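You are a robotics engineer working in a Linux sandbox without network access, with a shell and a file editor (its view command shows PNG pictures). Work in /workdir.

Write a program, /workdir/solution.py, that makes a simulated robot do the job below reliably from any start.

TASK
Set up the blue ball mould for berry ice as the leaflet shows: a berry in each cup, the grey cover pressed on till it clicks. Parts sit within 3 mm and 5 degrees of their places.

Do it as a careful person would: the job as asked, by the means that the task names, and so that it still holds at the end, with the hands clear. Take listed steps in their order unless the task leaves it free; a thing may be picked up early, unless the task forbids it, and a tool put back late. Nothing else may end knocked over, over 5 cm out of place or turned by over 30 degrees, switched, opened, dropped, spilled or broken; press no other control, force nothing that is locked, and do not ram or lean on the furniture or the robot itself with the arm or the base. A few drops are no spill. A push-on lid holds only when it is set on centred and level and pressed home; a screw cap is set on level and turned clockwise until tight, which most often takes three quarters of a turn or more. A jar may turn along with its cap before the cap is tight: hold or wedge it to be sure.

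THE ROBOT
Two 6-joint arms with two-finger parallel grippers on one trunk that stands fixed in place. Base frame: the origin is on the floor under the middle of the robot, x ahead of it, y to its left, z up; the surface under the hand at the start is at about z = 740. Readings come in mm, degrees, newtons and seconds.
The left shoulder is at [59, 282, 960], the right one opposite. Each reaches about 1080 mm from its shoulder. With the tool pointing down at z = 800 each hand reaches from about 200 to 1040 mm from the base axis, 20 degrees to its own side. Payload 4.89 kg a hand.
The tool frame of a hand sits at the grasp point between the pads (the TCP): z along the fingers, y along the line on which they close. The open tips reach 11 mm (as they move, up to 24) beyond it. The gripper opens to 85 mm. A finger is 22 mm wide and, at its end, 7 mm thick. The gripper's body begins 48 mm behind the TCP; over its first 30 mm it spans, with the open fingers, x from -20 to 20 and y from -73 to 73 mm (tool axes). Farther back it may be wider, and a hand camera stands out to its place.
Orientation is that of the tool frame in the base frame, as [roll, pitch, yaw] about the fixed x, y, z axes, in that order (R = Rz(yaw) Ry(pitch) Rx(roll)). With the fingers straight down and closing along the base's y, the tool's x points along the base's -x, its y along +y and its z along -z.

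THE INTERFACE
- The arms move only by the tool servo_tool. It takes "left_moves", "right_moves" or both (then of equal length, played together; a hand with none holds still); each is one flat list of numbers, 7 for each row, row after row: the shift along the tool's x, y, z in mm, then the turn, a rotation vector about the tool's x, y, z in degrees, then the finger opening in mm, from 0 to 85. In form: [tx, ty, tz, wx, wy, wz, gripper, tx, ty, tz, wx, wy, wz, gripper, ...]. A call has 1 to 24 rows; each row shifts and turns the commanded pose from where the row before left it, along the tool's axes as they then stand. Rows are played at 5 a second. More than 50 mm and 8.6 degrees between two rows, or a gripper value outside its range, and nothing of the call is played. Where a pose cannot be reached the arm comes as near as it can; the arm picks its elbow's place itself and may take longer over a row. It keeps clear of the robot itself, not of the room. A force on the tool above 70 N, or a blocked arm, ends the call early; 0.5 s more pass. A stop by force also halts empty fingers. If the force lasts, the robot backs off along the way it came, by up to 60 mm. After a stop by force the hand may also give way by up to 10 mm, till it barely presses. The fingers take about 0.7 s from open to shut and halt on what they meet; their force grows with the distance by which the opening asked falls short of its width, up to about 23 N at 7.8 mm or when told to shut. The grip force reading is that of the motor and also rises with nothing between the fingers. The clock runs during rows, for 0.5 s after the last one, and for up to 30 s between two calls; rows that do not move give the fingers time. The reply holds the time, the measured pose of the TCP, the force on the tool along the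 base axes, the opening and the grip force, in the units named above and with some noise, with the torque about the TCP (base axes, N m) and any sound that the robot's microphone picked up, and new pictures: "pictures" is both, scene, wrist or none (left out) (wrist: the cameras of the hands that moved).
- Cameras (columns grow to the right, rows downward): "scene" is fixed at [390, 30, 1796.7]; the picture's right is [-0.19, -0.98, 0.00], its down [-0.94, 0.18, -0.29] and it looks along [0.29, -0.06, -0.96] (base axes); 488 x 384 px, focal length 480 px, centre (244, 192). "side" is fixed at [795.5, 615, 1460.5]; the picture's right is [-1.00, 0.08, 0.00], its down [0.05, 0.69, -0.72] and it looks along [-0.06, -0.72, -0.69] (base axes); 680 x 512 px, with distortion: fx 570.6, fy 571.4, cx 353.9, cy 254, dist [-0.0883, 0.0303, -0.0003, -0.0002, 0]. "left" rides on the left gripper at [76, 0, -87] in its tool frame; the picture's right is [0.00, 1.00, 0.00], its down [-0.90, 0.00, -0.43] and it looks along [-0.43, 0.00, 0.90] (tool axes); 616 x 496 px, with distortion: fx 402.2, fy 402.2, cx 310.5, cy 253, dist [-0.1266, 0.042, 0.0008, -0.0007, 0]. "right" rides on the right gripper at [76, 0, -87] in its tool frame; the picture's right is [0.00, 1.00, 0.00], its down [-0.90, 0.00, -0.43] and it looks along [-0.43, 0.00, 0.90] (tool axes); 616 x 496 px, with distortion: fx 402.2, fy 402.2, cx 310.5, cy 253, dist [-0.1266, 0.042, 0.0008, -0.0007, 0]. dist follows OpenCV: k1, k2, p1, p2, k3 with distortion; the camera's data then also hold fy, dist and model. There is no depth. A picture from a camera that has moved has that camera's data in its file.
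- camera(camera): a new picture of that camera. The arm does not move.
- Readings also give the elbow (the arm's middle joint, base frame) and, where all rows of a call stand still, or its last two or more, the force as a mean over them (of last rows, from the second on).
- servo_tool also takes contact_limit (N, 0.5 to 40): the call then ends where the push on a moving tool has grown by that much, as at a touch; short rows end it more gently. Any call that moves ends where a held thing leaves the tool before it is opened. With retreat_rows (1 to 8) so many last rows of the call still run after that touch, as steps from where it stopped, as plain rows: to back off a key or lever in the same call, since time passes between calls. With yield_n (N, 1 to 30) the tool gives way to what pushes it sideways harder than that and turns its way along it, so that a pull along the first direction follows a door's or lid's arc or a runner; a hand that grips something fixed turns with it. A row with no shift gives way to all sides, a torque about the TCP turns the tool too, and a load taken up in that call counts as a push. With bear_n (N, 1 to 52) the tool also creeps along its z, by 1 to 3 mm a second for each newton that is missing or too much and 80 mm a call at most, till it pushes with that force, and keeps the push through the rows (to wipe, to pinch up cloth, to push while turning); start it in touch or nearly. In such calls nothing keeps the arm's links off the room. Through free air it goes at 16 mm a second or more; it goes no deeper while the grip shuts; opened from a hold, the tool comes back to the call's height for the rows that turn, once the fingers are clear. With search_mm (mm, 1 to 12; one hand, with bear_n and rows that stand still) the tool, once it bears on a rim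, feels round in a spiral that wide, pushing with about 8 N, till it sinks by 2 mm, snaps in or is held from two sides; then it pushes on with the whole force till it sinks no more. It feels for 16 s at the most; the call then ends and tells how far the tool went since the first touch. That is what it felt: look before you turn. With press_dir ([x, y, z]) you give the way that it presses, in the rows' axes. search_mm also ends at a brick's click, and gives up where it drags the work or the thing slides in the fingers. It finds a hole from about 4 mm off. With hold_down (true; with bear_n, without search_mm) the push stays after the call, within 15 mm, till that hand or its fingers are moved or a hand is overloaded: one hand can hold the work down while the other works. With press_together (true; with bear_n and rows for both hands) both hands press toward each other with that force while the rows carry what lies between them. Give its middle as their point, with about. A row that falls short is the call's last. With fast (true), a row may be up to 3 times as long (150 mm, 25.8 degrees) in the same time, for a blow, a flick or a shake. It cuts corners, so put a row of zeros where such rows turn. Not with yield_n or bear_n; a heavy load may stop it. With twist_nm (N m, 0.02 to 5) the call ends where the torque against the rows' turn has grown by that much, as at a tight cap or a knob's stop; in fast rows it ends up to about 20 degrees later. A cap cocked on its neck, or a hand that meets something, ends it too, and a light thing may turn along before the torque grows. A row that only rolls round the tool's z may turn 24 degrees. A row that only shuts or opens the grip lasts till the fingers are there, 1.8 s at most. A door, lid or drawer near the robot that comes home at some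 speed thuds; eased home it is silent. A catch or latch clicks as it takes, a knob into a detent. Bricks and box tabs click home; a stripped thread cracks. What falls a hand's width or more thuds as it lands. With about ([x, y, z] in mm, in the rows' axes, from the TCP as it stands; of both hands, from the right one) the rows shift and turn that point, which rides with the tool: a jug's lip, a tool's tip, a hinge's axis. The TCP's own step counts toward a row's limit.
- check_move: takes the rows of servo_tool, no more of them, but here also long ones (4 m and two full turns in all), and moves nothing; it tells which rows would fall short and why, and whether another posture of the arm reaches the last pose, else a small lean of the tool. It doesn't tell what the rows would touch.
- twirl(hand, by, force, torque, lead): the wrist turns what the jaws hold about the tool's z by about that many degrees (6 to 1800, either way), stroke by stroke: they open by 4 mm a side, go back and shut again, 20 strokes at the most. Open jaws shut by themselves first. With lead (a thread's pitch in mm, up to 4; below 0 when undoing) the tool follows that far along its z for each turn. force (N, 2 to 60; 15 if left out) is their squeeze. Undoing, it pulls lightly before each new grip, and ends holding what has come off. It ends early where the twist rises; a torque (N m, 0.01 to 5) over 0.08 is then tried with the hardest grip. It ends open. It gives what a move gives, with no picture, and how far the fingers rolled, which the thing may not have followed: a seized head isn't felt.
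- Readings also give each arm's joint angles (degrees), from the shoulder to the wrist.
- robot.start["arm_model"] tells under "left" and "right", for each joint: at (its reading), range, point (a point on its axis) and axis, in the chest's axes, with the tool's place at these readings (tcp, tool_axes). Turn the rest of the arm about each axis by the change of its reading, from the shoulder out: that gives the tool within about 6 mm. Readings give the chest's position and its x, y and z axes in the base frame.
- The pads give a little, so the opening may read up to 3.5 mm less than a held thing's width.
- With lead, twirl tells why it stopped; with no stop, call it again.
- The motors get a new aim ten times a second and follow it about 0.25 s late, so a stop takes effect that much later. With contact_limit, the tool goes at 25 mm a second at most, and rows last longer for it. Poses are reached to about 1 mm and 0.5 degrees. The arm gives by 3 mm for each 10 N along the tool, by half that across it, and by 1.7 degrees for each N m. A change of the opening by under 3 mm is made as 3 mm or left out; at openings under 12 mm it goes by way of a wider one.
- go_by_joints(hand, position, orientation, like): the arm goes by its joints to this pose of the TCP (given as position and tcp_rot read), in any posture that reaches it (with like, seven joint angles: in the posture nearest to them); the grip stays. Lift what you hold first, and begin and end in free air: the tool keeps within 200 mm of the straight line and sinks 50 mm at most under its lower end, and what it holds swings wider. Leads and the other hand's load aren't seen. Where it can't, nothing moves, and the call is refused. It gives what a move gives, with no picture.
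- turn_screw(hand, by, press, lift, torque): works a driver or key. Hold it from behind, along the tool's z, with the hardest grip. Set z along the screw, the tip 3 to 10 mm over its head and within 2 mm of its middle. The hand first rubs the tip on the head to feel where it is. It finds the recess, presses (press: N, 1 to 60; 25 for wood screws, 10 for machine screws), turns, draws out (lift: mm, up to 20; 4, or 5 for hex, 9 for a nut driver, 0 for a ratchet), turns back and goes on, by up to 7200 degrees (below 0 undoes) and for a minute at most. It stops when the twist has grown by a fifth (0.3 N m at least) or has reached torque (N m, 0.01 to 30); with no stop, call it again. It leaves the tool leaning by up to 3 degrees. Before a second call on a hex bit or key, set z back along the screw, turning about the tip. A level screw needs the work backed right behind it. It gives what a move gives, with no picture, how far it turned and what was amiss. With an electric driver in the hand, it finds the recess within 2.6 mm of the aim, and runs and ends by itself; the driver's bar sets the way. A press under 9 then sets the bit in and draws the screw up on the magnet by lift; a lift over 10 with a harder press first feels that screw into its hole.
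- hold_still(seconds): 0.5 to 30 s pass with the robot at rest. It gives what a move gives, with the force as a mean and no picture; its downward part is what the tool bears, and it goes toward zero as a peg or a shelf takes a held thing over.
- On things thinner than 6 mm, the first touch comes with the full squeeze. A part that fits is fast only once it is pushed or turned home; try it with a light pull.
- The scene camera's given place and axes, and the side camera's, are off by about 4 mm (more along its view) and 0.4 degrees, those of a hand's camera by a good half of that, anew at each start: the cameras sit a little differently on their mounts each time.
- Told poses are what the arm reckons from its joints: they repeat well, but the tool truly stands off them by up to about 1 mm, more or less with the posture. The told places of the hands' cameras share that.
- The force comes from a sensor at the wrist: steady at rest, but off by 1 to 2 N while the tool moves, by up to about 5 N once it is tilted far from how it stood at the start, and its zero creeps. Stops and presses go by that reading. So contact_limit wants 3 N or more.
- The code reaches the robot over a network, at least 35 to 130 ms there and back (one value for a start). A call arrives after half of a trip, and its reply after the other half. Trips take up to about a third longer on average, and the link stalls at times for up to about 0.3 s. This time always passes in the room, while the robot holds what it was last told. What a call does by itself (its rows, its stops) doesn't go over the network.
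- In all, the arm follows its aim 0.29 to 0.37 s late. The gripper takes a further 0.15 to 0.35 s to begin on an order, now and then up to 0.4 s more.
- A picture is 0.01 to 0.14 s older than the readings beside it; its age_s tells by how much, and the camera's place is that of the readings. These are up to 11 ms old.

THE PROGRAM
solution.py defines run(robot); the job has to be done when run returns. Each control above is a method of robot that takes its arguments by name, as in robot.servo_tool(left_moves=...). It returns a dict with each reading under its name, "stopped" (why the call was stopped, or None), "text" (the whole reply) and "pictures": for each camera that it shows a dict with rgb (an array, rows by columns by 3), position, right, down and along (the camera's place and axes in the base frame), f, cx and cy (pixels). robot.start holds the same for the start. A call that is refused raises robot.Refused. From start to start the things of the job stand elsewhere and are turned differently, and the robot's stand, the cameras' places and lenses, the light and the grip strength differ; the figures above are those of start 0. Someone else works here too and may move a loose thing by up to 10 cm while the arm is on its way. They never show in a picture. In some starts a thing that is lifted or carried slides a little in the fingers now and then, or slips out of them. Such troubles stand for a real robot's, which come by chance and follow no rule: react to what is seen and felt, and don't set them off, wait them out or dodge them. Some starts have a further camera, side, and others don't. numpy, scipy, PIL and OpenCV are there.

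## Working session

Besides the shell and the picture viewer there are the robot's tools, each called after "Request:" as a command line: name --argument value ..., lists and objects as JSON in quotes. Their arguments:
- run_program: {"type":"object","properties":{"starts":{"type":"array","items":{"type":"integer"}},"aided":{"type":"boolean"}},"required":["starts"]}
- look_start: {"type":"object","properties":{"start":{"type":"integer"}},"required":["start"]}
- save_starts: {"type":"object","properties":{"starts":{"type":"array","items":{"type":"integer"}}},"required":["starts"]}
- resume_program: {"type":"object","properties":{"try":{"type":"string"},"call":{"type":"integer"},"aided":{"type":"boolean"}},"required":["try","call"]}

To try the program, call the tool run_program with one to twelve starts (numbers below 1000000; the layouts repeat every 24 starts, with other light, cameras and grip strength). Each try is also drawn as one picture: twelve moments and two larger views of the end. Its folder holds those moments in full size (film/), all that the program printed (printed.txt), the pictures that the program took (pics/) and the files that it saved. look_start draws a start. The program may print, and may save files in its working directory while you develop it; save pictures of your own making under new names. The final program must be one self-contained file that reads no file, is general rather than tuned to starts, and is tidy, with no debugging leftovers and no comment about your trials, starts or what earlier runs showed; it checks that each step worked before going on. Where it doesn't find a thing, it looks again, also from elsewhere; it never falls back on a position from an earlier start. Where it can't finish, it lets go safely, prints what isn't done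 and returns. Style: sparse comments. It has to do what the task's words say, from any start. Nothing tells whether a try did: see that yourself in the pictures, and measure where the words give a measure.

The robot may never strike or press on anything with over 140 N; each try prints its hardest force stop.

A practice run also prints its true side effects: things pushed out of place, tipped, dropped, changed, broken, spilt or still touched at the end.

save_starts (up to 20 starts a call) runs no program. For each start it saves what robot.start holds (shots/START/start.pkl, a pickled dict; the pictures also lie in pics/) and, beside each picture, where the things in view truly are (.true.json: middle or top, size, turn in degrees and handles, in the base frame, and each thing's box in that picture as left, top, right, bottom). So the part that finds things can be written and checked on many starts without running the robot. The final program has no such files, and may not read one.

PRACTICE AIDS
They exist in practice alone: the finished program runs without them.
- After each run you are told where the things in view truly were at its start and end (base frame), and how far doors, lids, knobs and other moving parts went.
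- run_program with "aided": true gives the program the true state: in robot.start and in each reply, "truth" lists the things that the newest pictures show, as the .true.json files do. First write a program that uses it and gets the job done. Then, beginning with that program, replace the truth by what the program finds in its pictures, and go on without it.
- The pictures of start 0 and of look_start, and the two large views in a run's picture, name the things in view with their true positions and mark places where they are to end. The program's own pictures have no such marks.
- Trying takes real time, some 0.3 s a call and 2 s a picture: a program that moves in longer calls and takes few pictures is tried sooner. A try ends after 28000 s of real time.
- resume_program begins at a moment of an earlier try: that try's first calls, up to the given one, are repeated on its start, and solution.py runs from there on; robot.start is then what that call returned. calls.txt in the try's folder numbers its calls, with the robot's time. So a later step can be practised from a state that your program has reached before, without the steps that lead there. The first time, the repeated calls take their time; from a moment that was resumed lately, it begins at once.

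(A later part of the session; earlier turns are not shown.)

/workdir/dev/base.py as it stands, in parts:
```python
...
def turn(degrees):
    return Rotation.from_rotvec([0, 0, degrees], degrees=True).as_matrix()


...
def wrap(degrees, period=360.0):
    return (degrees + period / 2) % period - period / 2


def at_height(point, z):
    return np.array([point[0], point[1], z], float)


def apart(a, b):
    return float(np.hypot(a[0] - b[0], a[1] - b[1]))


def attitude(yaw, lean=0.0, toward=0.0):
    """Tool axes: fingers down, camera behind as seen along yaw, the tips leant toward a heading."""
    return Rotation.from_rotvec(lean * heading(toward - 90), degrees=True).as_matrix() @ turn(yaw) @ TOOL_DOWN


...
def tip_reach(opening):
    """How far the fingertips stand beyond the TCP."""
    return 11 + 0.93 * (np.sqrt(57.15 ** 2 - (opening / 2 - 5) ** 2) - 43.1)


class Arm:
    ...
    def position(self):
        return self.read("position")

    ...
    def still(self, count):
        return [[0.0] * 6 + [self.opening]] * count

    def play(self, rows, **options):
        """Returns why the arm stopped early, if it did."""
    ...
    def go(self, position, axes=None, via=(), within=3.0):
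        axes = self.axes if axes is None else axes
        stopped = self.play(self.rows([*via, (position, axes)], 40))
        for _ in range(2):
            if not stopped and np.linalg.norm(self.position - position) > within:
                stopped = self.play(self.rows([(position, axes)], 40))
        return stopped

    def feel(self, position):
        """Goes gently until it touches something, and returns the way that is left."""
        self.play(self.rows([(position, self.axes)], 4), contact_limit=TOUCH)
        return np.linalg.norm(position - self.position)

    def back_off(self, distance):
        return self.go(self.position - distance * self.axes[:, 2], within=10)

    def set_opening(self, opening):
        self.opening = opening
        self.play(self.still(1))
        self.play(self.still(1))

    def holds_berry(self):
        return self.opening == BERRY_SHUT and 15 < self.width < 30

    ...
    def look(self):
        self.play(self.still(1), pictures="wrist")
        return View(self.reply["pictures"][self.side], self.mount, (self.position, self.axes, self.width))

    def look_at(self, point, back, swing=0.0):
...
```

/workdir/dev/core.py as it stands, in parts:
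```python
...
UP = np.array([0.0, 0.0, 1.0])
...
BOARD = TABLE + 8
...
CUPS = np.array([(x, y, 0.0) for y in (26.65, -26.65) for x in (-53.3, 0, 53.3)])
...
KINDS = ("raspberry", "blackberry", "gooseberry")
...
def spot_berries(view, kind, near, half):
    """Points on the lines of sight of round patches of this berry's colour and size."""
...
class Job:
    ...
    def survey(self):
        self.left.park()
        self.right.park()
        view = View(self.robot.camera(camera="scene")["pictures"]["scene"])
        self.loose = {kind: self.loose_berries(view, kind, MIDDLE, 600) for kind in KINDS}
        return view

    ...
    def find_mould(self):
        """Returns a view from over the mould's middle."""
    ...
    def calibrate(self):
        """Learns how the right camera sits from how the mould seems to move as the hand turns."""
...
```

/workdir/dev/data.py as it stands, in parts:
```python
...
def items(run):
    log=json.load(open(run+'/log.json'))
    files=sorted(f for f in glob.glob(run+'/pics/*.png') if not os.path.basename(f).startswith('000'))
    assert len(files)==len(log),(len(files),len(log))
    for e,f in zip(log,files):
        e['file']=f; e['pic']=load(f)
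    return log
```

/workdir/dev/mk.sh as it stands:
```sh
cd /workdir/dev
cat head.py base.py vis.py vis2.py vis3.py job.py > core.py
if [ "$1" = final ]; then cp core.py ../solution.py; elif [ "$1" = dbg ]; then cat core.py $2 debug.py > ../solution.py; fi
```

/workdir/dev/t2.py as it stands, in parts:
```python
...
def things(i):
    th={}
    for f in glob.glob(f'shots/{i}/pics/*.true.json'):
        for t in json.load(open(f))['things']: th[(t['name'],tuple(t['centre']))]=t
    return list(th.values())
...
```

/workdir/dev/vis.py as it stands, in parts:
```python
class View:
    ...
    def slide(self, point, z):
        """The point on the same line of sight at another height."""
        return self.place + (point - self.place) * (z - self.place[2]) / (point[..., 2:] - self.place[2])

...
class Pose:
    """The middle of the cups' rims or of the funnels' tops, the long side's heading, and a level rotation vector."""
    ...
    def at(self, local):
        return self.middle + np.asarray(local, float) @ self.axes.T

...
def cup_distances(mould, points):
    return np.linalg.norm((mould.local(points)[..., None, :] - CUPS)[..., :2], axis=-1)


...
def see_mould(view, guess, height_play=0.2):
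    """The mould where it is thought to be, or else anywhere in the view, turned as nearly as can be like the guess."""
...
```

View /workdir/runs/009_start1/film.png

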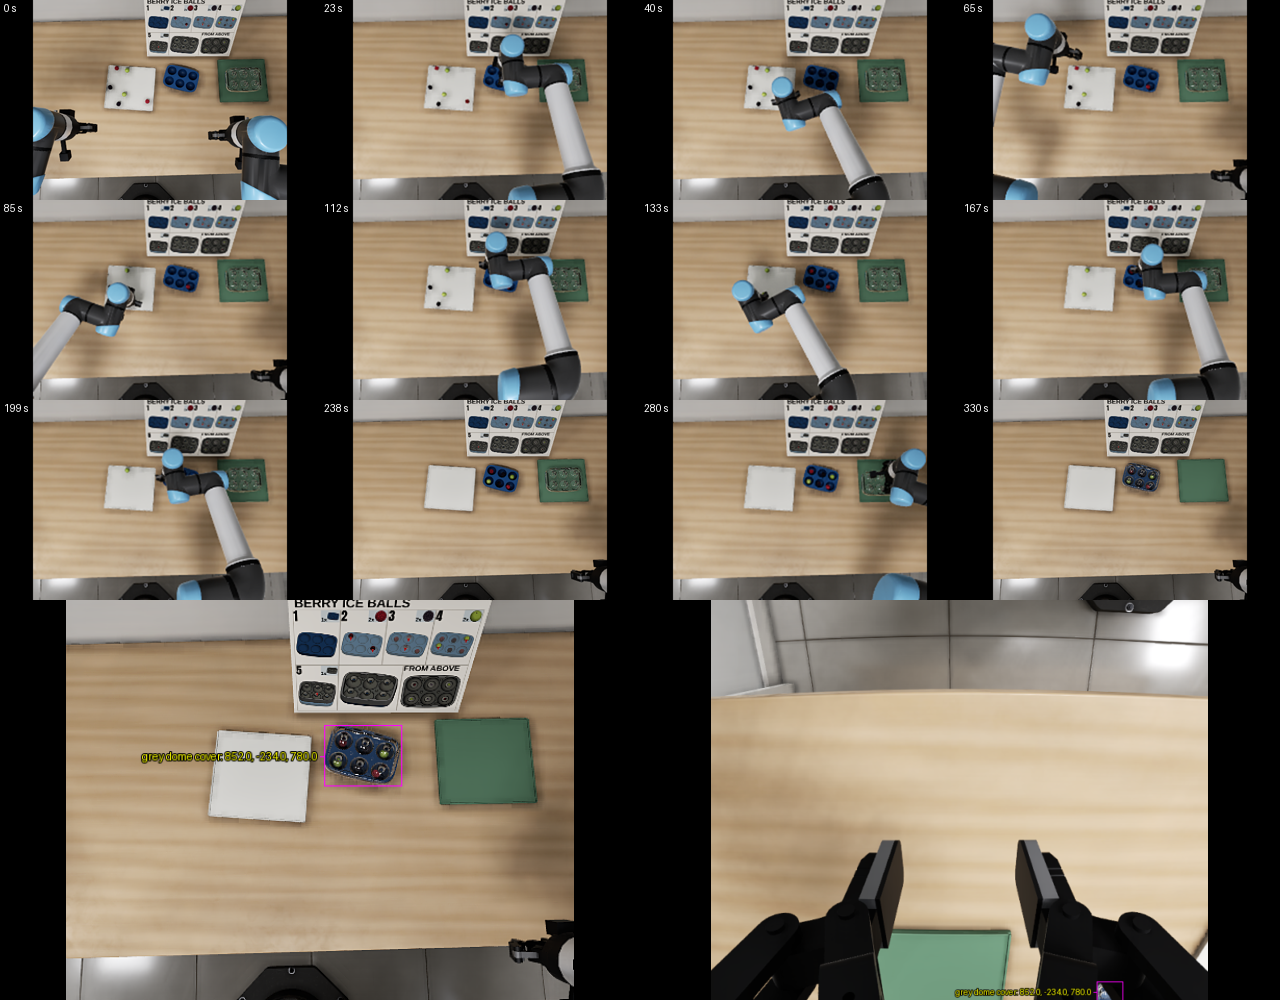

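```bash
cd /workdir && grep -v "loose_berries" runs/009_start1/log.txt | awk '$1>=14 && $1<=42' | cut -c1-170; echo ...; awk '$1>=170' runs/009_start1/log.txt | cut -c1-200
```

```text
 14   28.7     . r n2 g85 [ 853.3 -236.8  924.6] w85.0 gf0 F[ 0.   0.1 -0.7]
 15   29.6     . r n1 g85 [ 853.1 -236.7  925.1] w85.0 gf0 F[ 0.1  0.1 -0.7] pic
 15   29.6 see_mould(V15,P([ 853.  -236.1  765. ],73.5,[0. 0.]),0.20) -> P([ 851.2 -234.6  765. ],73.5,[0. 0.])
 15   29.6 cup_contents(V15,P([ 851.2 -234.6  765. ],73.5,[0. 0.])) -> [empty,empty,empty,empty,empty,empty]
 16   31.6     . r n6 g85 [743.7 -70.5 973.9] w85.0 gf0 F[ 0.   0.  -0.8]
 17   32.5     . r n1 g85 [744.2 -69.5 974.5] w85.0 gf0 F[ 0.3 -0.2 -0.8] pic
 18   34.4     . r n4 g85 [741.5 -65.3 835.2] w85.0 gf0 F[ 0.3 -0.1 -0.3]
 19   35.4     . r n1 g85 [741.6 -65.3 834.7] w85.0 gf0 F[ 0.7 -0.1 -0.1] pic
 19   35.4 ground_under(V19,#,[743.  -64.4 755. ]) -> 748.00
 19   35.4 plan_grasp(right,V19,#,[741.2 -64.9 759. ],[ 810.5 -278.1  765. ],[]) -> [[741.2 -64.9 777.8],A(17,0),17.50]
 20   37.3     . r n2 g36 [741.2 -64.5 812.9] w36.4 gf0 F[-0.1  0.1 -0.5]
 21   39.9     . r n9 g36 [741.6 -64.6 778.2] w36.4 gf0 F[-0.2  0.5  0. ]
 21   39.9 feel(right,[741.2 -64.9 777.8]) -> 0.68
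 22   41.9     . r n1 g12 [741.6 -64.6 778.3] w21.7 gf20 F[-0.3  0.4  0. ]
 23   42.8     . r n1 g12 [741.6 -64.6 778.3] w21.7 gf20 F[-0.4  0.5 -0.2]
 24   43.8   TRUTH frozen raspberry [740.0, -65.0, 791.0] yaw -76.0 tilt 1
 24   43.8     . r n1 g12 [740.6 -64.4 809.9] w21.7 gf21 F[-0.3  0.  -0.8]
 24   43.8 pick(,right,raspberry,[742.1 -65.3 755. ],0.29,[ 810.5 -278.1  765. ],[17.50]) -> 17.50
 25   45.8   TRUTH frozen raspberry [811.0, -279.0, 792.0] yaw -93.0 tilt 1
 25   45.8     . r n6 g12 [ 810.9 -278.9  810.6] w21.7 gf20 F[-0.1  0.9 -0.6]
 26   46.7     . r n1 g12 [ 811.2 -277.5  811.5] w21.7 gf20 F[-0.3  0.3 -0.6]
 27   47.6     . r n1 g12 [ 811.2 -277.5  811.5] w21.7 gf21 F[-0.2  0.4 -0.6] pic
 27   47.6 see_mould(V27,P([ 851.2 -234.6  765. ],73.5,[0. 0.])) -> P([ 851.3 -234.2  765. ],73.6,[0. 0.])
 28   48.6     . r n1 g12 [ 811.2 -277.5  811.4] w21.7 gf20 F[ 0.1  0.2 -0.7]
 29   50.8   TRUTH frozen raspberry [810.0, -279.0, 769.0] yaw -93.0 tilt 1
 29   50.8     . r n7 g12 [ 810.1 -278.3  788. ] w21.7 gf21 F[ 0.5  0.7 -0.1]
 29   50.8 feel(right,[ 810.9 -277.9  786.8]) -> 1.46
 30   52.1   TRUTH frozen raspberry [810.0, -271.0, 756.0] yaw -95.0 tilt 41
 30   52.1     . r n1 g28 [ 810.3 -279.1  788.2] w28.0 gf0 F[0.1 0.7 0.8]
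 31   53.0     . r n1 g28 [ 810.3 -279.2  788.2] w28.0 gf0 F[0.3 0.5 0.8]
 32   54.1     . r n2 g28 [ 810.6 -279.3  832.3] w28.0 gf0 F[-0.1 -0.2 -0.8]
 33   56.1     . r n3 g85 [ 851.3 -233.8  925.4] w85.0 gf0 F[-0.1 -0.8 -0.7]
 34   57.1     . r n1 g85 [ 851.3 -233.9  925.4] w85.0 gf0 F[ 0.1 -0.8 -0.8] pic
 34   57.1 see_mould(V34,P([ 851.3 -234.2  765. ],73.6,[0. 0.]),0.20) -> P([ 851.3 -234.8  765. ],73.5,[0. 0.])
 34   57.1 cup_contents(V34,P([ 851.3 -234.8  765. ],73.5,[0. 0.])) -> [raspberry,empty,empty,empty,empty,empty]
 35   58.1     . r n1 g85 [ 851.3 -233.9  925.4] w85.0 gf0 F[ 0.  -0.8 -0.7]
 36   61.4     . r n13 g85 [ 430.5 -500.8 1000.8] w85.0 gf0 F[ 0.4 -0.1 -0.2]
 37   65.3     . l n16 g85 [897.   85.9 971.6] w85.0 gf0 F[ 0.8 -0.5  0.3]
 38   66.2     . l n1 g85 [896.7  86.3 972.3] w85.0 gf0 F[0.6 0.  0.1] pic
 39   68.3     . l n5 g85 [740.   41.2 966.9] w85.0 gf0 F[ 0.   0.5 -0.2]
 40   69.2     . l n1 g85 [740.3  41.2 966.7] w85.0 gf0 F[ 0.7  0.5 -0.3] pic
 40   69.2 free_spot(V40,[740.  40. 748.]) -> [740.  14. 748.]
 41   71.2     . l n6 g85 [909.4  82.7 835.8] w85.0 gf0 F[-0.5  0.4  0. ]
 42   72.1     . l n1 g85 [909.5  82.8 835.9] w85.0 gf0 F[-0.2  0.   0.5] pic
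 42   72.1 ground_under(V42,#,[915.8  81.4 755. ]) -> 748.00
 42   72.1 plan_grasp(left,V42,#,[913.7  81.9 759. ],[740.  14. 748.],[]) -> [[912.8  82.1 777.7],A(-13,3),-13.21]
...
170  280.3     . r n1 g85 [ 819.6 -523.8  812.5] w85.0 gf0 F[-0.5 -0.4  0. ]
171  282.1     . r n5 g85 [ 819.5 -523.7  792.3] w85.0 gf0 F[-0.5 -0.1  0.1]
171  282.1 feel(right,[ 819.8 -524.   792.5]) -> 0.46
172  283.6     . r n1 g69 [ 819.7 -523.6  793.2] w68.2 gf3 F[-1.   0.1  2.1]
173  284.5     . r n1 g69 [ 819.7 -523.6  793.2] w68.2 gf4 F[-0.8 -0.3  2.5]
174  289.9   TRUTH grey dome cover [850.0, -234.0, 803.0] yaw 74.0 tilt 0
174  289.9     . r n23 g69 [ 850.  -234.2  827.4] w73.5 gf12 F[ 0.  -0.2 -0.4]
175  291.5     . r n1 g69 [ 850.1 -234.4  827.2] w74.9 gf17 F[-0.1 -0.5 -1. ] pic
175  291.5 fit_cover(V175,P([ 851.  -233.4  823.5],73.7,[0. 0.]),1.00) -> P([ 849.7 -233.   824.5],73.8,[-1.3  1. ])
176  293.5   TRUTH grey dome cover [852.0, -234.0, 791.0] yaw 74.0 tilt 2
176  293.5     . r n1 g69 [ 851.3 -234.4  814.9] w74.9 gf17 F[ 0.   0.2 -0.7]
177  294.4     . r n1 g69 [ 851.1 -234.2  813.8] w74.9 gf17 F[-0.2  0.3 -1. ]
178  295.4     . r n1 g69 [ 851.4 -235.2  814.5] w74.9 gf17 F[-0.6 -0.3 -0.9]
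179  297.0   TRUTH grey dome cover [852.0, -235.0, 782.0] yaw 74.0 tilt 0
179  297.0     . r n4 g69 [ 851.3 -235.2  805.9] w74.9 gf17 F[-0.3  0.3  0.5] STOP stopped in row 4 (right hand): the force on the tool changed by as much as was asked; the commanded pose now l
179  297.0 feel(right,[ 851.3 -234.8  802.2]) -> 3.73
180  298.3     . r n1 g85 [ 851.3 -235.2  805.9] w85.0 gf0 F[-0.3 -0.2 -0.2]
181  299.3     . r n1 g85 [ 851.3 -235.2  805.9] w85.0 gf0 F[-0.3  0.  -0.2]
182  300.4     . r n2 g85 [ 850.7 -236.1  855.7] w85.0 gf0 F[-0.4  0.  -0.3]
183  303.1     . r n10 g85 [ 850.1 -234.6  971.8] w85.0 gf0 F[-0.4  0.1 -1.2]
184  304.0     . r n1 g85 [ 850.2 -234.7  971.8] w85.0 gf0 F[-0.4  0.2 -1.1] pic
184  304.0 spot_cover(V184,[ 850.  -234.2  784. ],220,P([ 851.  -233.4  765. ],73.7,[0. 0.])) -> P([1013.  -256.2  784. ],86.0,[0. 0.])
184  304.0 fit_cover(V184,P([1013.  -256.2  784. ],86.0,[0. 0.])) -> None
184  304.0 spot_cover(V184,[ 850.  -234.2  801.5],220,None) -> P([ 852.  -234.2  801.5],74.0,[0. 0.])
184  304.0 fit_cover(V184,P([ 852.  -234.2  801.5],74.0,[0. 0.])) -> P([ 851.2 -233.5  802.8],73.4,[-2.1 -0.8])
185  306.7     . r n2 g85 [ 850.7 -233.2  901. ] w85.0 gf0 F[ 0.2 -0.4  0. ]
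186  307.7     . r n1 g85 [ 850.7 -233.   901. ] w85.0 gf0 F[ 0.  -0.1  0.5] pic
186  307.7 spot_cover(V186,[ 851.2 -233.5  784. ],220,P([ 851.  -233.4  765. ],73.7,[0. 0.])) -> P([1024.2 -252.5  784. ],84.0,[0. 0.])
186  307.7 fit_cover(V186,P([1024.2 -252.5  784. ],84.0,[0. 0.])) -> None
186  307.7 spot_cover(V186,[ 851.2 -233.5  801.5],220,None) -> P([ 851.2 -233.5  801.5],74.0,[0. 0.])
186  307.7 fit_cover(V186,P([ 851.2 -233.5  801.5],74.0,[0. 0.])) -> P([ 851.5 -233.3  801.9],73.1,[-1.5  1.6])
186  307.7 cover_is_seated() -> True
187  312.2     . r n11 g48 [ 851.1 -233.8  834.9] w48.3 gf0 F[ 0.  -0.3 -0.2]
188  313.1     . r n1 g48 [ 852.  -232.7  834.9] w48.3 gf0 F[-0.2  0.   0.3]
189  314.0     . r n1 g48 [ 852.  -233.7  834.1] w48.3 gf0 F[-0.2  0.2  0. ]
190  315.8     . r n5 g48 [ 851.4 -233.7  822.7] w48.3 gf0 F[0.1 0.1 1. ] STOP stopped in row 5 (right hand): the force on the tool changed by as much as was asked; the commanded pose now l
190  315.8 feel(right,[ 851.5 -233.3  817.5]) -> 5.17
191  316.7     . r n1 g48 [ 851.6 -233.7  822.6] w48.6 gf1 F[-0.4 -0.3  5.3]
192  317.6     . r n1 g48 [ 851.9 -233.6  822.4] w49.3 gf2 F[-1.  -0.5  9.2]
193  319.3     . r n1 g48 [ 852.  -233.2  821.8] w49.3 gf1 F[-2.  -0.8 12.3]
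194  320.9     . r n1 g48 [ 852.4 -233.2  821.7] w49.3 gf4 F[-2.9 -1.1 16.6]
195  321.8     . r n1 g48 [ 852.3 -233.3  821.4] w50.0 gf5 F[-2.5  0.6 20.7]
196  322.8     . r n1 g48 [ 852.3 -232.9  820.8] w50.8 gf7 F[-2.6 -0.5 23.5]
197  324.4     . r n1 g48 [ 852.  -233.   820.3] w51.1 gf8 F[-4.1 -1.6 27.4] HEARD snap
198  325.6     . r n2 g48 [ 850.8 -233.1  857.5] w57.7 gf0 F[-0.3 -0.1 -0.8] STOP stopped in row 2 (right hand): the held thing left the tool; the commanded pose is now the measured one
198  325.6 press_cover() -> True
199  326.5     . r n1 g48 [ 850.6 -233.4  879.7] w47.9 gf0 F[-0.4  0.  -0.5]
200  329.9     . r n13 g48 [ 430.  -499.8 1000.6] w47.9 gf0 F[-0.4 -0.1 -0.7]
```

```bash
cd /workdir && cat > dev/x1.py <<'E'


def run(robot):
    job = Job(robot); job.calibrate(); job.find_mould(); a = job.right; m = job.mould
    c = m.at(CUPS[1])
    for yaw in (0, 22, 45):
        out = []
        for op in ((0, 12, 16, 20, 23, 26, 29) if yaw == 0 else (20, 23, 26)):
            ax = attitude(wrap(m.yaw + yaw, 180))
            a.go(c + (tip_reach(op) + 8) * UP, ax, within=0.5); a.set_opening(op)
            a.go(c + (tip_reach(op) + 4) * UP, ax, within=0.3)
            a.feel(c + (tip_reach(op) - 26) * UP)
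            out.append(f"{op}/{a.width:.1f}: {a.position[2] - tip_reach(a.width):.1f} {(a.position - c)[:2]}")
            a.back_off(20)
        print(yaw, ' | '.join(out))
    a.go(np.array([600, -100, 790.]), attitude(0), via=[(at_height(c, 830), attitude(0))])
    for op in (0, 22, 36, 48, 85):
        a.set_opening(op); a.feel(np.array([600, -100, 740.])); print('table', op, round(a.position[2] - tip_reach(a.width), 1), end=' '); a.back_off(15)
E
sh dev/mk.sh dbg x1.py
python3 - <<'E'
import sys; sys.path.insert(0,'/workdir/dev')
from t2 import things
import collections
C=collections.defaultdict(list)
for i in range(24):
    for t in things(i):
        if 'frozen' in t['name']: C[t['name']].append(t['tilt'])
for k,v in C.items(): print(k,sorted(v))
E
```

```text
frozen raspberry [0, 0, 0, 0, 0, 0, 0, 0, 0, 0, 0, 0, 0, 0, 0, 0, 0, 0, 0, 0, 0, 0, 0, 0, 0, 0, 0, 0, 0, 0, 0, 0, 0, 0, 0, 0, 0, 0, 0, 0, 0, 0, 0, 0, 2, 3, 4, 101]
frozen blackberry [82, 82, 82, 82, 83, 99, 99, 99, 99, 99, 99, 99, 99, 99, 99, 99, 99, 99, 99, 99, 99, 99, 99, 99, 99, 99, 99, 99, 99, 99, 99, 99, 99, 99, 99, 99, 99, 99, 99, 99, 99, 99, 99, 99, 99, 99, 99, 142]
frozen gooseberry [0, 0, 0, 0, 0, 0, 0, 0, 0, 0, 0, 0, 0, 0, 0, 0, 0, 0, 0, 0, 0, 0, 0, 0, 0, 0, 0, 0, 0, 0, 0, 0, 0, 0, 0, 0, 0, 0, 0, 0, 2, 4, 4, 4, 4, 4, 100, 100]
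```

Request:
run_program --starts '[1]' --aided true

```text
start 1: the program ran to its end; ended at 189 s after 146 calls; force stops 0; side effects: none; picture: runs/010_start1/film.png
truly, at the start (base frame, mm): blue ball mould middle [852.0, -236.0, 753.0], turned -107.0 degrees; frozen raspberry middle [742.0, -66.0, 759.0], turned -76.0 degrees; frozen raspberry middle [915.0, 84.0, 759.0], turned -47.0 degrees; frozen blackberry middle [818.0, 116.0, 758.0], turned -71.0 degrees; frozen blackberry middle [733.0, 74.0, 758.0], turned -120.0 degrees; frozen gooseberry middle [902.0, 32.0, 760.0], turned 34.0 degrees; frozen gooseberry middle [780.0, 47.0, 760.0], turned -99.0 degrees; grey dome cover middle [839.0, -545.0, 767.0], turned -91.0 degrees; white berry board middle [815.0, 18.0, 745.0], turned -95.0 degrees
truly, at the end (base frame, mm): blue ball mould middle [851.0, -235.0, 753.0], turned -107.0 degrees; frozen raspberry middle [742.0, -66.0, 759.0], turned -76.0 degrees; frozen raspberry middle [915.0, 84.0, 759.0], turned -47.0 degrees; frozen blackberry middle [818.0, 116.0, 758.0], turned -71.0 degrees; frozen blackberry middle [733.0, 74.0, 758.0], turned -120.0 degrees; frozen gooseberry middle [902.0, 32.0, 760.0], turned 34.0 degrees; frozen gooseberry middle [780.0, 47.0, 760.0], turned -99.0 degrees; grey dome cover middle [839.0, -545.0, 767.0], turned -91.0 degrees; white berry board middle [815.0, 18.0, 745.0], turned -95.0 degrees
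0 0/0.0: 743.7 [0.1 0.3] | 12/11.9: 746.8 [0.3 0.2] | 16/15.7: 748.9 [0.3 0. ] | 20/19.9: 752.1 [0.2 0. ] | 23/22.4: 754.7 [ 0.1 -0.1] | 26/25.9: 758.7 [ 0.1 -0.4] | 29/29.0: 759.8 [ 0.5 -0.5]
22 20/19.6: 753.7 [ 0.2 -0.3] | 23/22.8: 757.0 [ 0.5 -0.1] | 26/25.9: 759.5 [-0.1  0. ]
45 20/19.6: 751.9 [ 0.3 -0.4] | 23/22.8: 755.4 [0.2 0.2] | 26/25.5: 757.8 [ 0.4 -0.2]
table 0 739.9 table 22 740.4 table 36 740.5 table 48 740.5 table 85 740.0 calls 146 t 189.0 events []
```

```bash
cd /workdir && cat > dev/x2.py <<'E'


def run(robot):
    job = Job(robot); job.calibrate(); job.find_mould(); a = job.right; m = job.mould
    rng = np.random.default_rng(1)
    def truth(name, near):
        T = [t for t in a.reply['truth'] if name in t['name']]
        return min(T, key=lambda t: apart(t['centre'], near)) if T else None
    v = job.survey(); out = open('res.txt', 'w')
    variants = [(5, 0, 3), (3, 0, 3), (3, 2.5, 3), (2, 0, 3), (5, 2.5, 3), (3, 0, 1.5), (3, 4, 5)]
    for kind in KINDS:
        p = min(job.loose[kind], key=lambda q: apart(q, a.root)); home = at_height(p, BOARD)
        for rep in range(2):
          for d, up, more in variants:
            a.look_at(home, 80)
            t = truth(kind, home); b = np.array(t['centre'])
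            mt = truth('mould', m.middle)
            ax = attitude(rng.uniform(-50, 70)); a.opening = 36
            a.go(b + 50 * UP, ax, within=1); a.feel(b + (23.8 - d) * UP); a.set_opening(12); a.go(at_height(b, 815)); w = a.width
            cup = rng.integers(6); c = m.at(CUPS[cup])
            a.go(at_height(c, 810), within=1)
            m = see_mould(a.look(), m) or m; c = m.at(CUPS[cup])
            a.go(at_height(c, 795), within=0.4)
            t0 = truth(kind, c); a.feel(at_height(c, 768)); z = a.position[2] - 23.8; t1 = truth(kind, c)
            if up: a.go(a.position + up * UP, within=9)
            a.set_opening(w + more); w2 = a.width; a.go(at_height(a.position, 815), within=9)
            t2 = truth(kind, c); mt = truth('mould', m.middle); M = Pose(at_height(mt['centre'], 765), mt['yaw'])
            off = cup_distances(M, np.array(t2['centre'])).min()
            # pick out again
            b = np.array(t2['centre']); a.set_opening(27); a.go(at_height(b, 795), within=0.5); a.feel(at_height(b, 770)); z2 = a.position[2] - 23.5
            a.set_opening(12); w3 = a.width; a.go(at_height(b, 815)); got = a.holds_berry()
            print(kind[:4], (d, up, more), f"w {w:.1f}->{w2:.1f} tips {z:.1f} berry z {t1['centre'][2]}->{t2['centre'][2]} moved {apart(t1['centre'], t2['centre']):.1f} off {off:.1f} tilt {t1['tilt']}->{t2['tilt']} | out tips {z2:.1f} w {w3:.1f} {got}", file=out, flush=True)
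            if not got: break
            a.go(at_height(home, 815)); a.feel(at_height(home, 770)); a.set_opening(36); a.back_off(40)
          if not got: break
E
sh dev/mk.sh dbg x2.py
```

```text
(no output)
```

Request:
run_program --starts '[1]' --aided true

```text
start 1: the program ran to its end; ended at 516 s after 369 calls; force stops 0; side effects: none; picture: runs/011_start1/film.png
truly, at the start (base frame, mm): blue ball mould middle [852.0, -236.0, 753.0], turned -107.0 degrees; frozen raspberry middle [742.0, -66.0, 759.0], turned -76.0 degrees; frozen raspberry middle [915.0, 84.0, 759.0], turned -47.0 degrees; frozen blackberry middle [818.0, 116.0, 758.0], turned -71.0 degrees; frozen blackberry middle [733.0, 74.0, 758.0], turned -120.0 degrees; frozen gooseberry middle [902.0, 32.0, 760.0], turned 34.0 degrees; frozen gooseberry middle [780.0, 47.0, 760.0], turned -99.0 degrees; grey dome cover middle [839.0, -545.0, 767.0], turned -91.0 degrees; white berry board middle [815.0, 18.0, 745.0], turned -95.0 degrees
truly, at the end (base frame, mm): blue ball mould middle [846.0, -230.0, 753.0], turned -106.0 degrees; frozen raspberry middle [870.0, -238.0, 755.0], turned -65.0 degrees; frozen raspberry middle [915.0, 84.0, 759.0], turned -47.0 degrees; frozen blackberry middle [818.0, 116.0, 758.0], turned -71.0 degrees; frozen blackberry middle [817.0, -220.0, 753.0], turned -116.0 degrees; frozen gooseberry middle [902.0, 32.0, 760.0], turned 34.0 degrees; frozen gooseberry middle [853.0, -126.0, 751.0], turned 23.0 degrees; grey dome cover middle [839.0, -545.0, 767.0], turned -91.0 degrees; white berry board middle [815.0, 18.0, 745.0], turned -95.0 degrees; berry ice leaflet middle [1070.0, -281.0, 873.0], turned -91.0 degrees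; green cover board middle [839.0, -545.0, 745.0], turned -91.0 degrees
calls 369 t 516.2 events ['43:STOP stopped in row 1 (right hand): the held thing left the tool; the ', '45:STOP stopped in row 1 (right hand): the held thing left the tool; the ', '334:STOP stopped in row 4 (right hand): the held thing left the tool; the ']
```

```bash
cd /workdir && cat runs/011_start1/res.txt
```

```text
rasp (5, 0, 3) w 21.7->24.5 tips 754.9 berry z 759.0->755.0 moved 1.0 off 0.9 tilt 0->0 | out tips 759.9 w 16.1 False
blac (5, 0, 3) w 19.9->23.1 tips 752.7 berry z 758.0->795.0 moved 1.0 off 0.3 tilt 100->100 | out tips 753.5 w 19.9 True
blac (3, 0, 3) w 24.5->27.3 tips 758.8 berry z 761.0->753.0 moved 4.2 off 3.3 tilt 99->99 | out tips 765.3 w 11.5 False
goos (5, 0, 3) w 22.4->25.2 tips 770.8 berry z 775.0->775.0 moved 1.4 off 1.3 tilt 2->2 | out tips 762.6 w 22.4 True
goos (3, 0, 3) w 22.4->25.2 tips 771.8 berry z 775.0->775.0 moved 1.4 off 2.3 tilt 1->2 | out tips 764.1 w 22.0 True
goos (3, 2.5, 3) w 22.4->25.5 tips 757.9 berry z 761.0->756.0 moved 0.0 off 1.3 tilt 0->0 | out tips 759.4 w 19.6 True
goos (2, 0, 3) w 22.8->24.1 tips 755.9 berry z 759.0->794.0 moved 0.0 off 1.3 tilt 0->1 | out tips 756.5 w 22.8 True
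goos (5, 2.5, 3) w 21.7->24.8 tips 772.0 berry z 778.0->778.0 moved 1.4 off 1.7 tilt 0->0 | out tips 759.7 w 21.7 True
goos (3, 0, 1.5) w 22.8->23.4 tips 755.9 berry z 759.0->756.0 moved 0.0 off 0.8 tilt 0->0 | out tips 760.5 w 19.6 True
goos (3, 4, 5) w 22.0->26.9 tips 772.1 berry z 778.0->778.0 moved 2.8 off 0.5 tilt 4->0 | out tips 759.2 w 21.7 True
goos (5, 0, 3) w 22.8->24.8 tips 756.5 berry z 761.0->756.0 moved 1.0 off 0.3 tilt 0->0 | out tips 759.9 w 20.3 True
goos (3, 0, 3) w 12.2->14.3 tips 747.3 berry z 751.0->751.0 moved 0.0 off 48.8 tilt 100->100 | out tips 766.1 w 12.2 False
```

```bash
cd /workdir && grep -n "TRUTH blue" runs/011_start1/log.txt | cut -c1-110 | head -20; awk '$1>=56 && $1<=66' runs/011_start1/log.txt | cut -c1-130
```

```text
1:  0    0.0   TRUTH blue ball mould [852.0, -236.0, 753.0] yaw -107.0 tilt 0
103: 63   99.5   TRUTH blue ball mould [850.0, -236.0, 790.0] yaw -106.0 tilt 0
109: 66  102.9   TRUTH blue ball mould [849.0, -237.0, 771.0] yaw -106.0 tilt 0
116: 68  107.5   TRUTH blue ball mould [849.0, -236.0, 753.0] yaw -107.0 tilt 0
189:121  177.0   TRUTH blue ball mould [847.0, -234.0, 753.0] yaw -107.0 tilt 0
306:206  292.9   TRUTH blue ball mould [847.0, -232.0, 788.0] yaw -107.0 tilt 0
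313:209  296.4   TRUTH blue ball mould [847.0, -231.0, 768.0] yaw -107.0 tilt 1
318:211  299.2   TRUTH blue ball mould [847.0, -231.0, 753.0] yaw -107.0 tilt 0
 56   91.1     . r n1 g12 [ 892.2 -190.5  809.3] w19.9 gf21 F[-0.2 -0.4 -0.5] pic
 56   91.1 see_mould(V56,P([ 851.2 -234.5  765. ],73.5,[0. 0.])) -> P([ 850.3 -234.3  765. ],73.7,[0. 0.])
 57   92.1   TRUTH frozen blackberry [891.0, -191.0, 776.0] yaw -120.0 tilt 100
 57   92.1     . r n1 g12 [ 891.3 -190.3  794.9] w19.9 gf21 F[ 0.2 -0.1 -0.4]
 58   93.0     . r n1 g12 [ 891.3 -190.3  795.1] w19.9 gf20 F[ 0.1  0.  -0.4]
 59   93.9     . r n1 g12 [ 890.2 -190.5  795.1] w19.9 gf21 F[ 0.5  0.  -0.6]
 60   95.9   TRUTH frozen blackberry [891.0, -192.0, 758.0] yaw -120.0 tilt 100
 60   95.9     . r n7 g12 [ 891.2 -191.1  776.5] w19.9 gf21 F[ 0.6 -0.2 -0.4] STOP stopped in row 7 (right hand): the force on the
 60   95.9 feel(right,[ 890.9 -190.6  768. ]) -> 8.52
 61   97.7     . r n1 g23 [ 891.2 -191.1  776.6] w23.1 gf0 F[-0.5 -0.1 -0.1]
 62   98.6     . r n1 g23 [ 891.2 -191.1  776.6] w23.1 gf0 F[-0.3  0.  -0.1]
 63   99.5   TRUTH blue ball mould [850.0, -236.0, 790.0] yaw -106.0 tilt 0
 63   99.5   TRUTH frozen raspberry [874.0, -244.0, 792.0] yaw -65.0 tilt 0
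 63   99.5   TRUTH frozen blackberry [890.0, -192.0, 795.0] yaw -120.0 tilt 100
 63   99.5     . r n1 g23 [ 890.6 -191.4  813.7] w23.1 gf0 F[ 0.2 -0.8 -2.2]
 64  101.1     . r n1 g27 [ 891.2 -191.3  814.8] w25.5 gf0 F[ 0.4 -0.7 -1.8]
 65  102.0     . r n1 g27 [ 891.2 -191.3  814.8] w25.9 gf0 F[ 0.2 -0.4 -1.8]
 66  102.9   TRUTH blue ball mould [849.0, -237.0, 771.0] yaw -106.0 tilt 0
 66  102.9   TRUTH frozen raspberry [873.0, -245.0, 773.0] yaw -65.0 tilt 0
 66  102.9   TRUTH frozen blackberry [889.0, -193.0, 777.0] yaw -120.0 tilt 99
 66  102.9     . r n1 g27 [ 890.2 -192.   794.8] w25.9 gf0 F[ 0.4 -0.3 -1.3]
```

```bash
cd /workdir && cat > dev/x2.py <<'E'


def run(robot):
    job = Job(robot); job.calibrate(); job.find_mould(); a = job.right; m = job.mould
    rng = np.random.default_rng(2)
    def truth(name, near):
        T = [t for t in a.reply['truth'] if name in t['name']]
        return min(T, key=lambda t: apart(t['centre'], near)) if T else None
    v = job.survey(); out = open('res.txt', 'w')
    for kind, cup, n in (('blackberry', 1, 14), ('raspberry', 0, 7), ('gooseberry', 2, 4)):
        p = min(job.loose[kind], key=lambda q: apart(q, a.root)); home = at_height(p, BOARD)
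        for rep in range(n):
            d, up, more = 4, 3.5, 3
            a.look_at(home, 80)
            t = truth(kind, home); b = np.array(t['centre']); yaw = rng.uniform(-60, 80)
            rel = wrap(yaw - t['yaw'], 180); a.opening = 36
            a.go(b + 50 * UP, attitude(yaw), within=1); a.feel(b + (23.8 - d) * UP); a.set_opening(12); a.go(at_height(b, 815)); w = a.width
            c = m.at(CUPS[cup])
            a.go(at_height(c, 810), within=1)
            m = see_mould(a.look(), m) or m; c = m.at(CUPS[cup])
            a.go(at_height(c, 795), within=0.5)
            a.feel(at_height(c, 768)); z = a.position[2] - 23.8
            a.go(a.position + up * UP, within=9); t1 = truth(kind, c)
            a.set_opening(w + more); w2 = a.width; t15 = truth(kind, c)
            a.go(a.position + 5 * UP, within=9); a.set_opening(w + 8); a.go(at_height(a.position, 815), within=9)
            v = a.look_at(m.middle, 160); m = see_mould(v, m); c = m.at(CUPS[cup])
            t2 = truth(kind, c); mt = truth('mould', m.middle); M = Pose(at_height(mt['centre'], 765), mt['yaw'])
            toff = (np.array(t2['centre']) - M.at(CUPS[cup_distances(M, np.array(t2['centre'])).argmin()]))[:2]
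            s = spot_berries(v, kind, c, 40); voff = (v.slide(s[0], t2['centre'][2]) - c)[:2] if s else toff * np.nan
            yaw = wrap(np.degrees(np.arctan2(toff[1], toff[0])) - 15, 180) + 15
            a.opening = 27; a.go(at_height(c, 800), attitude(yaw), within=0.5); a.feel(at_height(c, 770)); z2 = a.position[2] - 23.5
            a.set_opening(23.5); a.feel(at_height(c, 770)); z3 = a.position[2] - 23.7
            a.set_opening(12); w3 = a.width; a.go(at_height(c, 815)); got = a.holds_berry()
            print(kind[:4], f"rel {rel:.0f} w {w:.1f}->{w2:.1f} tips {z:.1f} z {t1['centre'][2]:.0f}->{t15['centre'][2]:.0f}->{t2['centre'][2]:.0f} moved {apart(t1['centre'], t2['centre']):.1f} off {toff} seen {voff} tilt {t1['tilt']}->{t2['tilt']} | out {z2:.1f} {z3:.1f} w {w3:.1f} {got}", file=out, flush=True)
            if not got: break
            a.go(at_height(home, 815)); a.feel(at_height(home, 770)); a.set_opening(36); a.back_off(40)
E
sh dev/mk.sh dbg x2.py
```

```text
(no output)
```

Request:
run_program --starts '[1]' --aided true

```text
start 1: the program ran to its end; ended at 306 s after 211 calls; force stops 0; side effects: berry gooseberry2 is still touched; berry mould is still touched; picture: runs/012_start1/film.png
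truly, at the start (base frame, mm): blue ball mould middle [852.0, -236.0, 753.0], turned -107.0 degrees; frozen raspberry middle [742.0, -66.0, 759.0], turned -76.0 degrees; frozen raspberry middle [915.0, 84.0, 759.0], turned -47.0 degrees; frozen blackberry middle [818.0, 116.0, 758.0], turned -71.0 degrees; frozen blackberry middle [733.0, 74.0, 758.0], turned -120.0 degrees; frozen gooseberry middle [902.0, 32.0, 760.0], turned 34.0 degrees; frozen gooseberry middle [780.0, 47.0, 760.0], turned -99.0 degrees; grey dome cover middle [839.0, -545.0, 767.0], turned -91.0 degrees; white berry board middle [815.0, 18.0, 745.0], turned -95.0 degrees
truly, at the end (base frame, mm): blue ball mould middle [820.0, -282.0, 899.0], turned -145.0 degrees; frozen raspberry middle [764.0, -290.0, 899.0], turned 175.0 degrees; frozen raspberry middle [915.0, 84.0, 759.0], turned -47.0 degrees; frozen blackberry middle [818.0, 116.0, 758.0], turned -71.0 degrees; frozen blackberry middle [810.0, -260.0, 899.0], turned -173.0 degrees; frozen gooseberry middle [902.0, 32.0, 760.0], turned 34.0 degrees; frozen gooseberry middle [850.0, -229.0, 907.0], turned -139.0 degrees; grey dome cover middle [839.0, -545.0, 767.0], turned -91.0 degrees; berry ice leaflet middle [1070.0, -281.0, 873.0], turned -91.0 degrees; white berry board middle [815.0, 18.0, 745.0], turned -95.0 degrees; green cover board middle [839.0, -545.0, 745.0], turned -91.0 degrees
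Traceback (most recent call last):
  File "solution.py", line 1016, in run
    _run(_Robot(robot))
    ~~~~^^^^^^^^^^^^^^^
  File "solution.py", line 947, in run
    v = a.look_at(m.middle, 160); m = see_mould(v, m); c = m.at(CUPS[cup])
                                                           ^^^^
AttributeError: 'NoneType' object has no attribute 'at'

calls 211 t 306.5 events ['84:STOP stopped in row 1 (right hand): the held thing left the tool; the ', '117:STOP stopped in row 6 (right hand): the held thing left the tool; the ', '152:STOP stopped in row 1 (right hand): the held thing left the tool; the ']
```

```bash
cd /workdir && cat runs/012_start1/res.txt
```

```text
blac rel -83 w 20.6->23.1 tips 753.8 z 761->753->753 moved 0.0 off [-0.5  0.2] seen [-3.   2.1] tilt 100->99 | out 759.5 756.3 w 18.5 True
blac rel -76 w 21.3->24.1 tips 753.2 z 761->753->753 moved 3.2 off [2.5 3.2] seen [-0.7  4.4] tilt 100->99 | out 762.2 757.4 w 15.0 False
rasp rel -50 w 21.7->24.8 tips 755.0 z 763->755->755 moved 0.0 off [0.1 0.2] seen [-0.8  0.3] tilt 0->0 | out 759.9 757.5 w 18.9 True
rasp rel -79 w 22.0->24.5 tips 754.7 z 761->754->754 moved 5.0 off [ 4.8 -0.5] seen [ 4.4 -0.6] tilt 100->82 | out 760.7 757.7 w 16.1 False
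goos rel -57 w 22.8->25.5 tips 756.5 z 764->756->756 moved 0.0 off [-2.1  0.1] seen [-1.7  0.6] tilt 0->0 | out 762.4 758.4 w 20.6 True
```

```bash
cd /workdir && awk '$1>=196' runs/012_start1/log.txt | cut -c1-125; ls runs/012_start1/pics | grep png | tr '\n' ' '
```

```text
196  284.1     . r n1 g12 [782.   41.5 779.4] w22.0 gf18 F[-0.2  0.  -0.1]
197  285.1   TRUTH frozen gooseberry [785.0, 42.0, 795.0] yaw -101.0 tilt 0
197  285.1     . r n1 g12 [783.5  41.6 815.1] w22.0 gf18 F[-0.4 -0.5 -0.1]
198  287.0   TRUTH frozen gooseberry [842.0, -172.0, 790.0] yaw -101.0 tilt 0
198  287.0     . r n6 g12 [ 840.8 -172.3  809.6] w22.0 gf18 F[-0.2 -0.2 -0.5]
199  287.9     . r n1 g12 [ 839.9 -172.4  809.6] w22.0 gf18 F[ 0.  -0.2 -0.8]
200  288.9     . r n1 g12 [ 839.9 -172.3  809.6] w22.0 gf18 F[ 0.2 -0.3 -0.8] pic
200  288.9 see_mould(V200,P([ 848.8 -231.6  765. ],72.1,[0. 0.])) -> P([ 848.6 -231.2  765. ],72.3,[0. 0.])
201  289.8     . r n1 g12 [ 839.3 -172.2  795.1] w22.0 gf18 F[0.3 0.1 0.1]
202  291.8   TRUTH blue ball mould [848.0, -232.0, 753.0] yaw -108.0 tilt 0
202  291.8     . r n7 g12 [ 839.2 -172.8  778.8] w22.0 gf18 F[-0.2  0.  -1.2] STOP stopped in row 7 (right hand): the force o
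202  291.8 feel(right,[ 839.4 -172.3  768. ]) -> 10.81
203  292.7   TRUTH blue ball mould [848.0, -231.0, 757.0] yaw -108.0 tilt 0
203  292.7   TRUTH frozen raspberry [809.0, -272.0, 758.0] yaw -148.0 tilt 101
203  292.7   TRUTH frozen blackberry [827.0, -220.0, 757.0] yaw -135.0 tilt 99
203  292.7     . r n1 g12 [ 839.4 -172.   782.8] w22.0 gf18 F[-0.3 -0.5 -1.3]
204  293.9   TRUTH frozen gooseberry [840.0, -171.0, 763.0] yaw -101.0 tilt 1
204  293.9     . r n1 g25 [ 839.4 -172.2  782.4] w23.4 gf0 F[-0.4 -0.4 -1.5]
205  294.8     . r n1 g25 [ 839.4 -172.1  782.4] w23.4 gf0 F[-0.1 -0.2 -1.5]
206  295.7   TRUTH blue ball mould [848.0, -231.0, 761.0] yaw -108.0 tilt 1
206  295.7   TRUTH frozen raspberry [808.0, -271.0, 761.0] yaw -148.0 tilt 101
206  295.7   TRUTH frozen blackberry [827.0, -220.0, 761.0] yaw -135.0 tilt 99
206  295.7   TRUTH frozen gooseberry [840.0, -171.0, 768.0] yaw -101.0 tilt 0
206  295.7     . r n1 g25 [ 839.2 -172.1  787.2] w23.4 gf0 F[-0.6  0.2 -1.6]
207  301.4     . r n1 g30 [ 839.2 -172.1  787.4] w25.5 gf0 F[-0.4 -0.3 -1.8]
208  302.4     . r n1 g30 [ 839.2 -172.1  787.4] w25.5 gf0 F[-0.4 -0.1 -1.8]
209  303.3   TRUTH blue ball mould [848.0, -231.0, 788.0] yaw -108.0 tilt 1
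209  303.3   TRUTH frozen raspberry [809.0, -271.0, 788.0] yaw -148.0 tilt 101
209  303.3   TRUTH frozen blackberry [827.0, -220.0, 789.0] yaw -135.0 tilt 100
209  303.3   TRUTH frozen gooseberry [840.0, -171.0, 796.0] yaw -101.0 tilt 0
209  303.3     . r n1 g30 [ 839.2 -172.3  815. ] w25.5 gf0 F[-0.2  0.  -1.7]
210  305.4   TRUTH blue ball mould [820.0, -282.0, 900.0] yaw -145.0 tilt 1
210  305.4   TRUTH frozen raspberry [764.0, -290.0, 899.0] yaw 174.0 tilt 101
210  305.4   TRUTH frozen blackberry [810.0, -260.0, 900.0] yaw -173.0 tilt 100
210  305.4   TRUTH frozen gooseberry [850.0, -230.0, 907.0] yaw -138.0 tilt 2
210  305.4     . r n6 g85 [ 848.8 -230.5  926. ] w27.6 gf0 F[-0.4 -0.2 -1.3]
211  306.5     . r n1 g85 [ 849.  -230.5  925.2] w28.0 gf0 F[-0.1 -0.3 -2.2] pic
211  306.5 spot_mould(V211,[ 848.6 -231.2  765. ],280) -> None
211  306.5 see_mould(V211,P([ 848.6 -231.2  765. ],72.3,[0. 0.])) -> None
000_left.png 000_right.png 000_scene.png 000_side.png 006_scene.png 009_right.png 011_right.png 014_right.png 017_right.png 020_right.png 024_scene.png 027_right.png 036_right.png 049_right.png 069_right.png 082_right.png 096_right.png 109_right.png 117_right.png 133_right.png 151_right.png 159_right.png 174_right.png 186_right.png 195_right.png 208_right.png 227_right.png 236_right.png 248_right.png 
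```

```bash
cd /workdir && cat > dev/x3.py <<'E'


def run(robot):
    job = Job(robot); a = job.right; job.survey()
    rng = np.random.default_rng(3)
    def truth(name, near):
        T = [t for t in a.reply['truth'] if name in t['name']]
        return min(T, key=lambda t: apart(t['centre'], near)) if T else None
    out = open('res.txt', 'w')
    for kind, n, rest in (('blackberry', 96, 758), ('raspberry', 16, 759)):
        p = min(job.loose[kind], key=lambda q: apart(q, a.root)); b = at_height(p, BOARD)
        a.look_at(b, 80)
        home = np.array([800., -10, 0]) if kind == 'blackberry' else np.array([760., -50, 0])
        for rep in range(n):
            drop, more, rel = ((2, 4.5, 7, 10)[rep % 4], (1.5, 4)[rep // 4 % 2], (90, 0)[rep // 8 % 2])
            t = truth(kind, b); b = np.array(t['centre']); yaw = wrap(t['yaw'] + rel + rng.normal(0, 8) - 25, 180) + 25
            a.opening = 34; e = np.array([*rng.normal(0, 0.4, 2), 0])
            a.go(at_height(b, rest + 20.8) + e, attitude(yaw), via=[(at_height(b, rest + 40), attitude(yaw))], within=1.0)
            a.opening = 12; a.play(a.still(1)); w = a.width; z0 = a.position[2]
            goal = at_height(home, z0 + drop)
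            a.go(goal, via=[(at_height(a.position, z0 + 30), a.axes), (at_height(home, z0 + 30), a.axes)], within=0.8)
            t1 = truth(kind, goal); a.opening = w + more; a.play(a.still(1)); a.play(a.still(2)); t15 = truth(kind, goal)
            a.opening = 34; a.go(at_height(a.position, rest + 45), within=9); t2 = truth(kind, goal); b = np.array(t2['centre'])
            mv = (np.array(t2['centre']) - t1['centre']) @ turn(yaw)
            print(kind[:4], drop, more, rel, w, t1['centre'][2], t15['centre'][2], *mv[:2].round(1), t['tilt'], t1['tilt'], t2['tilt'], file=out, flush=True)
E
sh dev/mk.sh dbg x3.py
```

```text
(no output)
```

Request:
run_program --starts '[1]' --aided true

```text
start 1: the program ran to its end; ended at 1060 s after 719 calls; force stops 0; side effects: none; picture: runs/013_start1/film.png
truly, at the start (base frame, mm): blue ball mould middle [852.0, -236.0, 753.0], turned -107.0 degrees; frozen raspberry middle [742.0, -66.0, 759.0], turned -76.0 degrees; frozen raspberry middle [915.0, 84.0, 759.0], turned -47.0 degrees; frozen blackberry middle [818.0, 116.0, 758.0], turned -71.0 degrees; frozen blackberry middle [733.0, 74.0, 758.0], turned -120.0 degrees; frozen gooseberry middle [902.0, 32.0, 760.0], turned 34.0 degrees; frozen gooseberry middle [780.0, 47.0, 760.0], turned -99.0 degrees; grey dome cover middle [839.0, -545.0, 767.0], turned -91.0 degrees; white berry board middle [815.0, 18.0, 745.0], turned -95.0 degrees
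truly, at the end (base frame, mm): blue ball mould middle [852.0, -236.0, 753.0], turned -107.0 degrees; frozen raspberry middle [760.0, -51.0, 759.0], turned -76.0 degrees; frozen raspberry middle [915.0, 84.0, 759.0], turned -47.0 degrees; frozen blackberry middle [818.0, 116.0, 758.0], turned -71.0 degrees; frozen blackberry middle [798.0, -11.0, 758.0], turned 81.0 degrees; frozen gooseberry middle [902.0, 32.0, 760.0], turned 34.0 degrees; frozen gooseberry middle [780.0, 47.0, 760.0], turned -99.0 degrees; grey dome cover middle [839.0, -545.0, 767.0], turned -91.0 degrees; white berry board middle [815.0, 18.0, 745.0], turned -95.0 degrees; berry ice leaflet middle [1070.0, -281.0, 873.0], turned -91.0 degrees
calls 719 t 1059.6 events []
```

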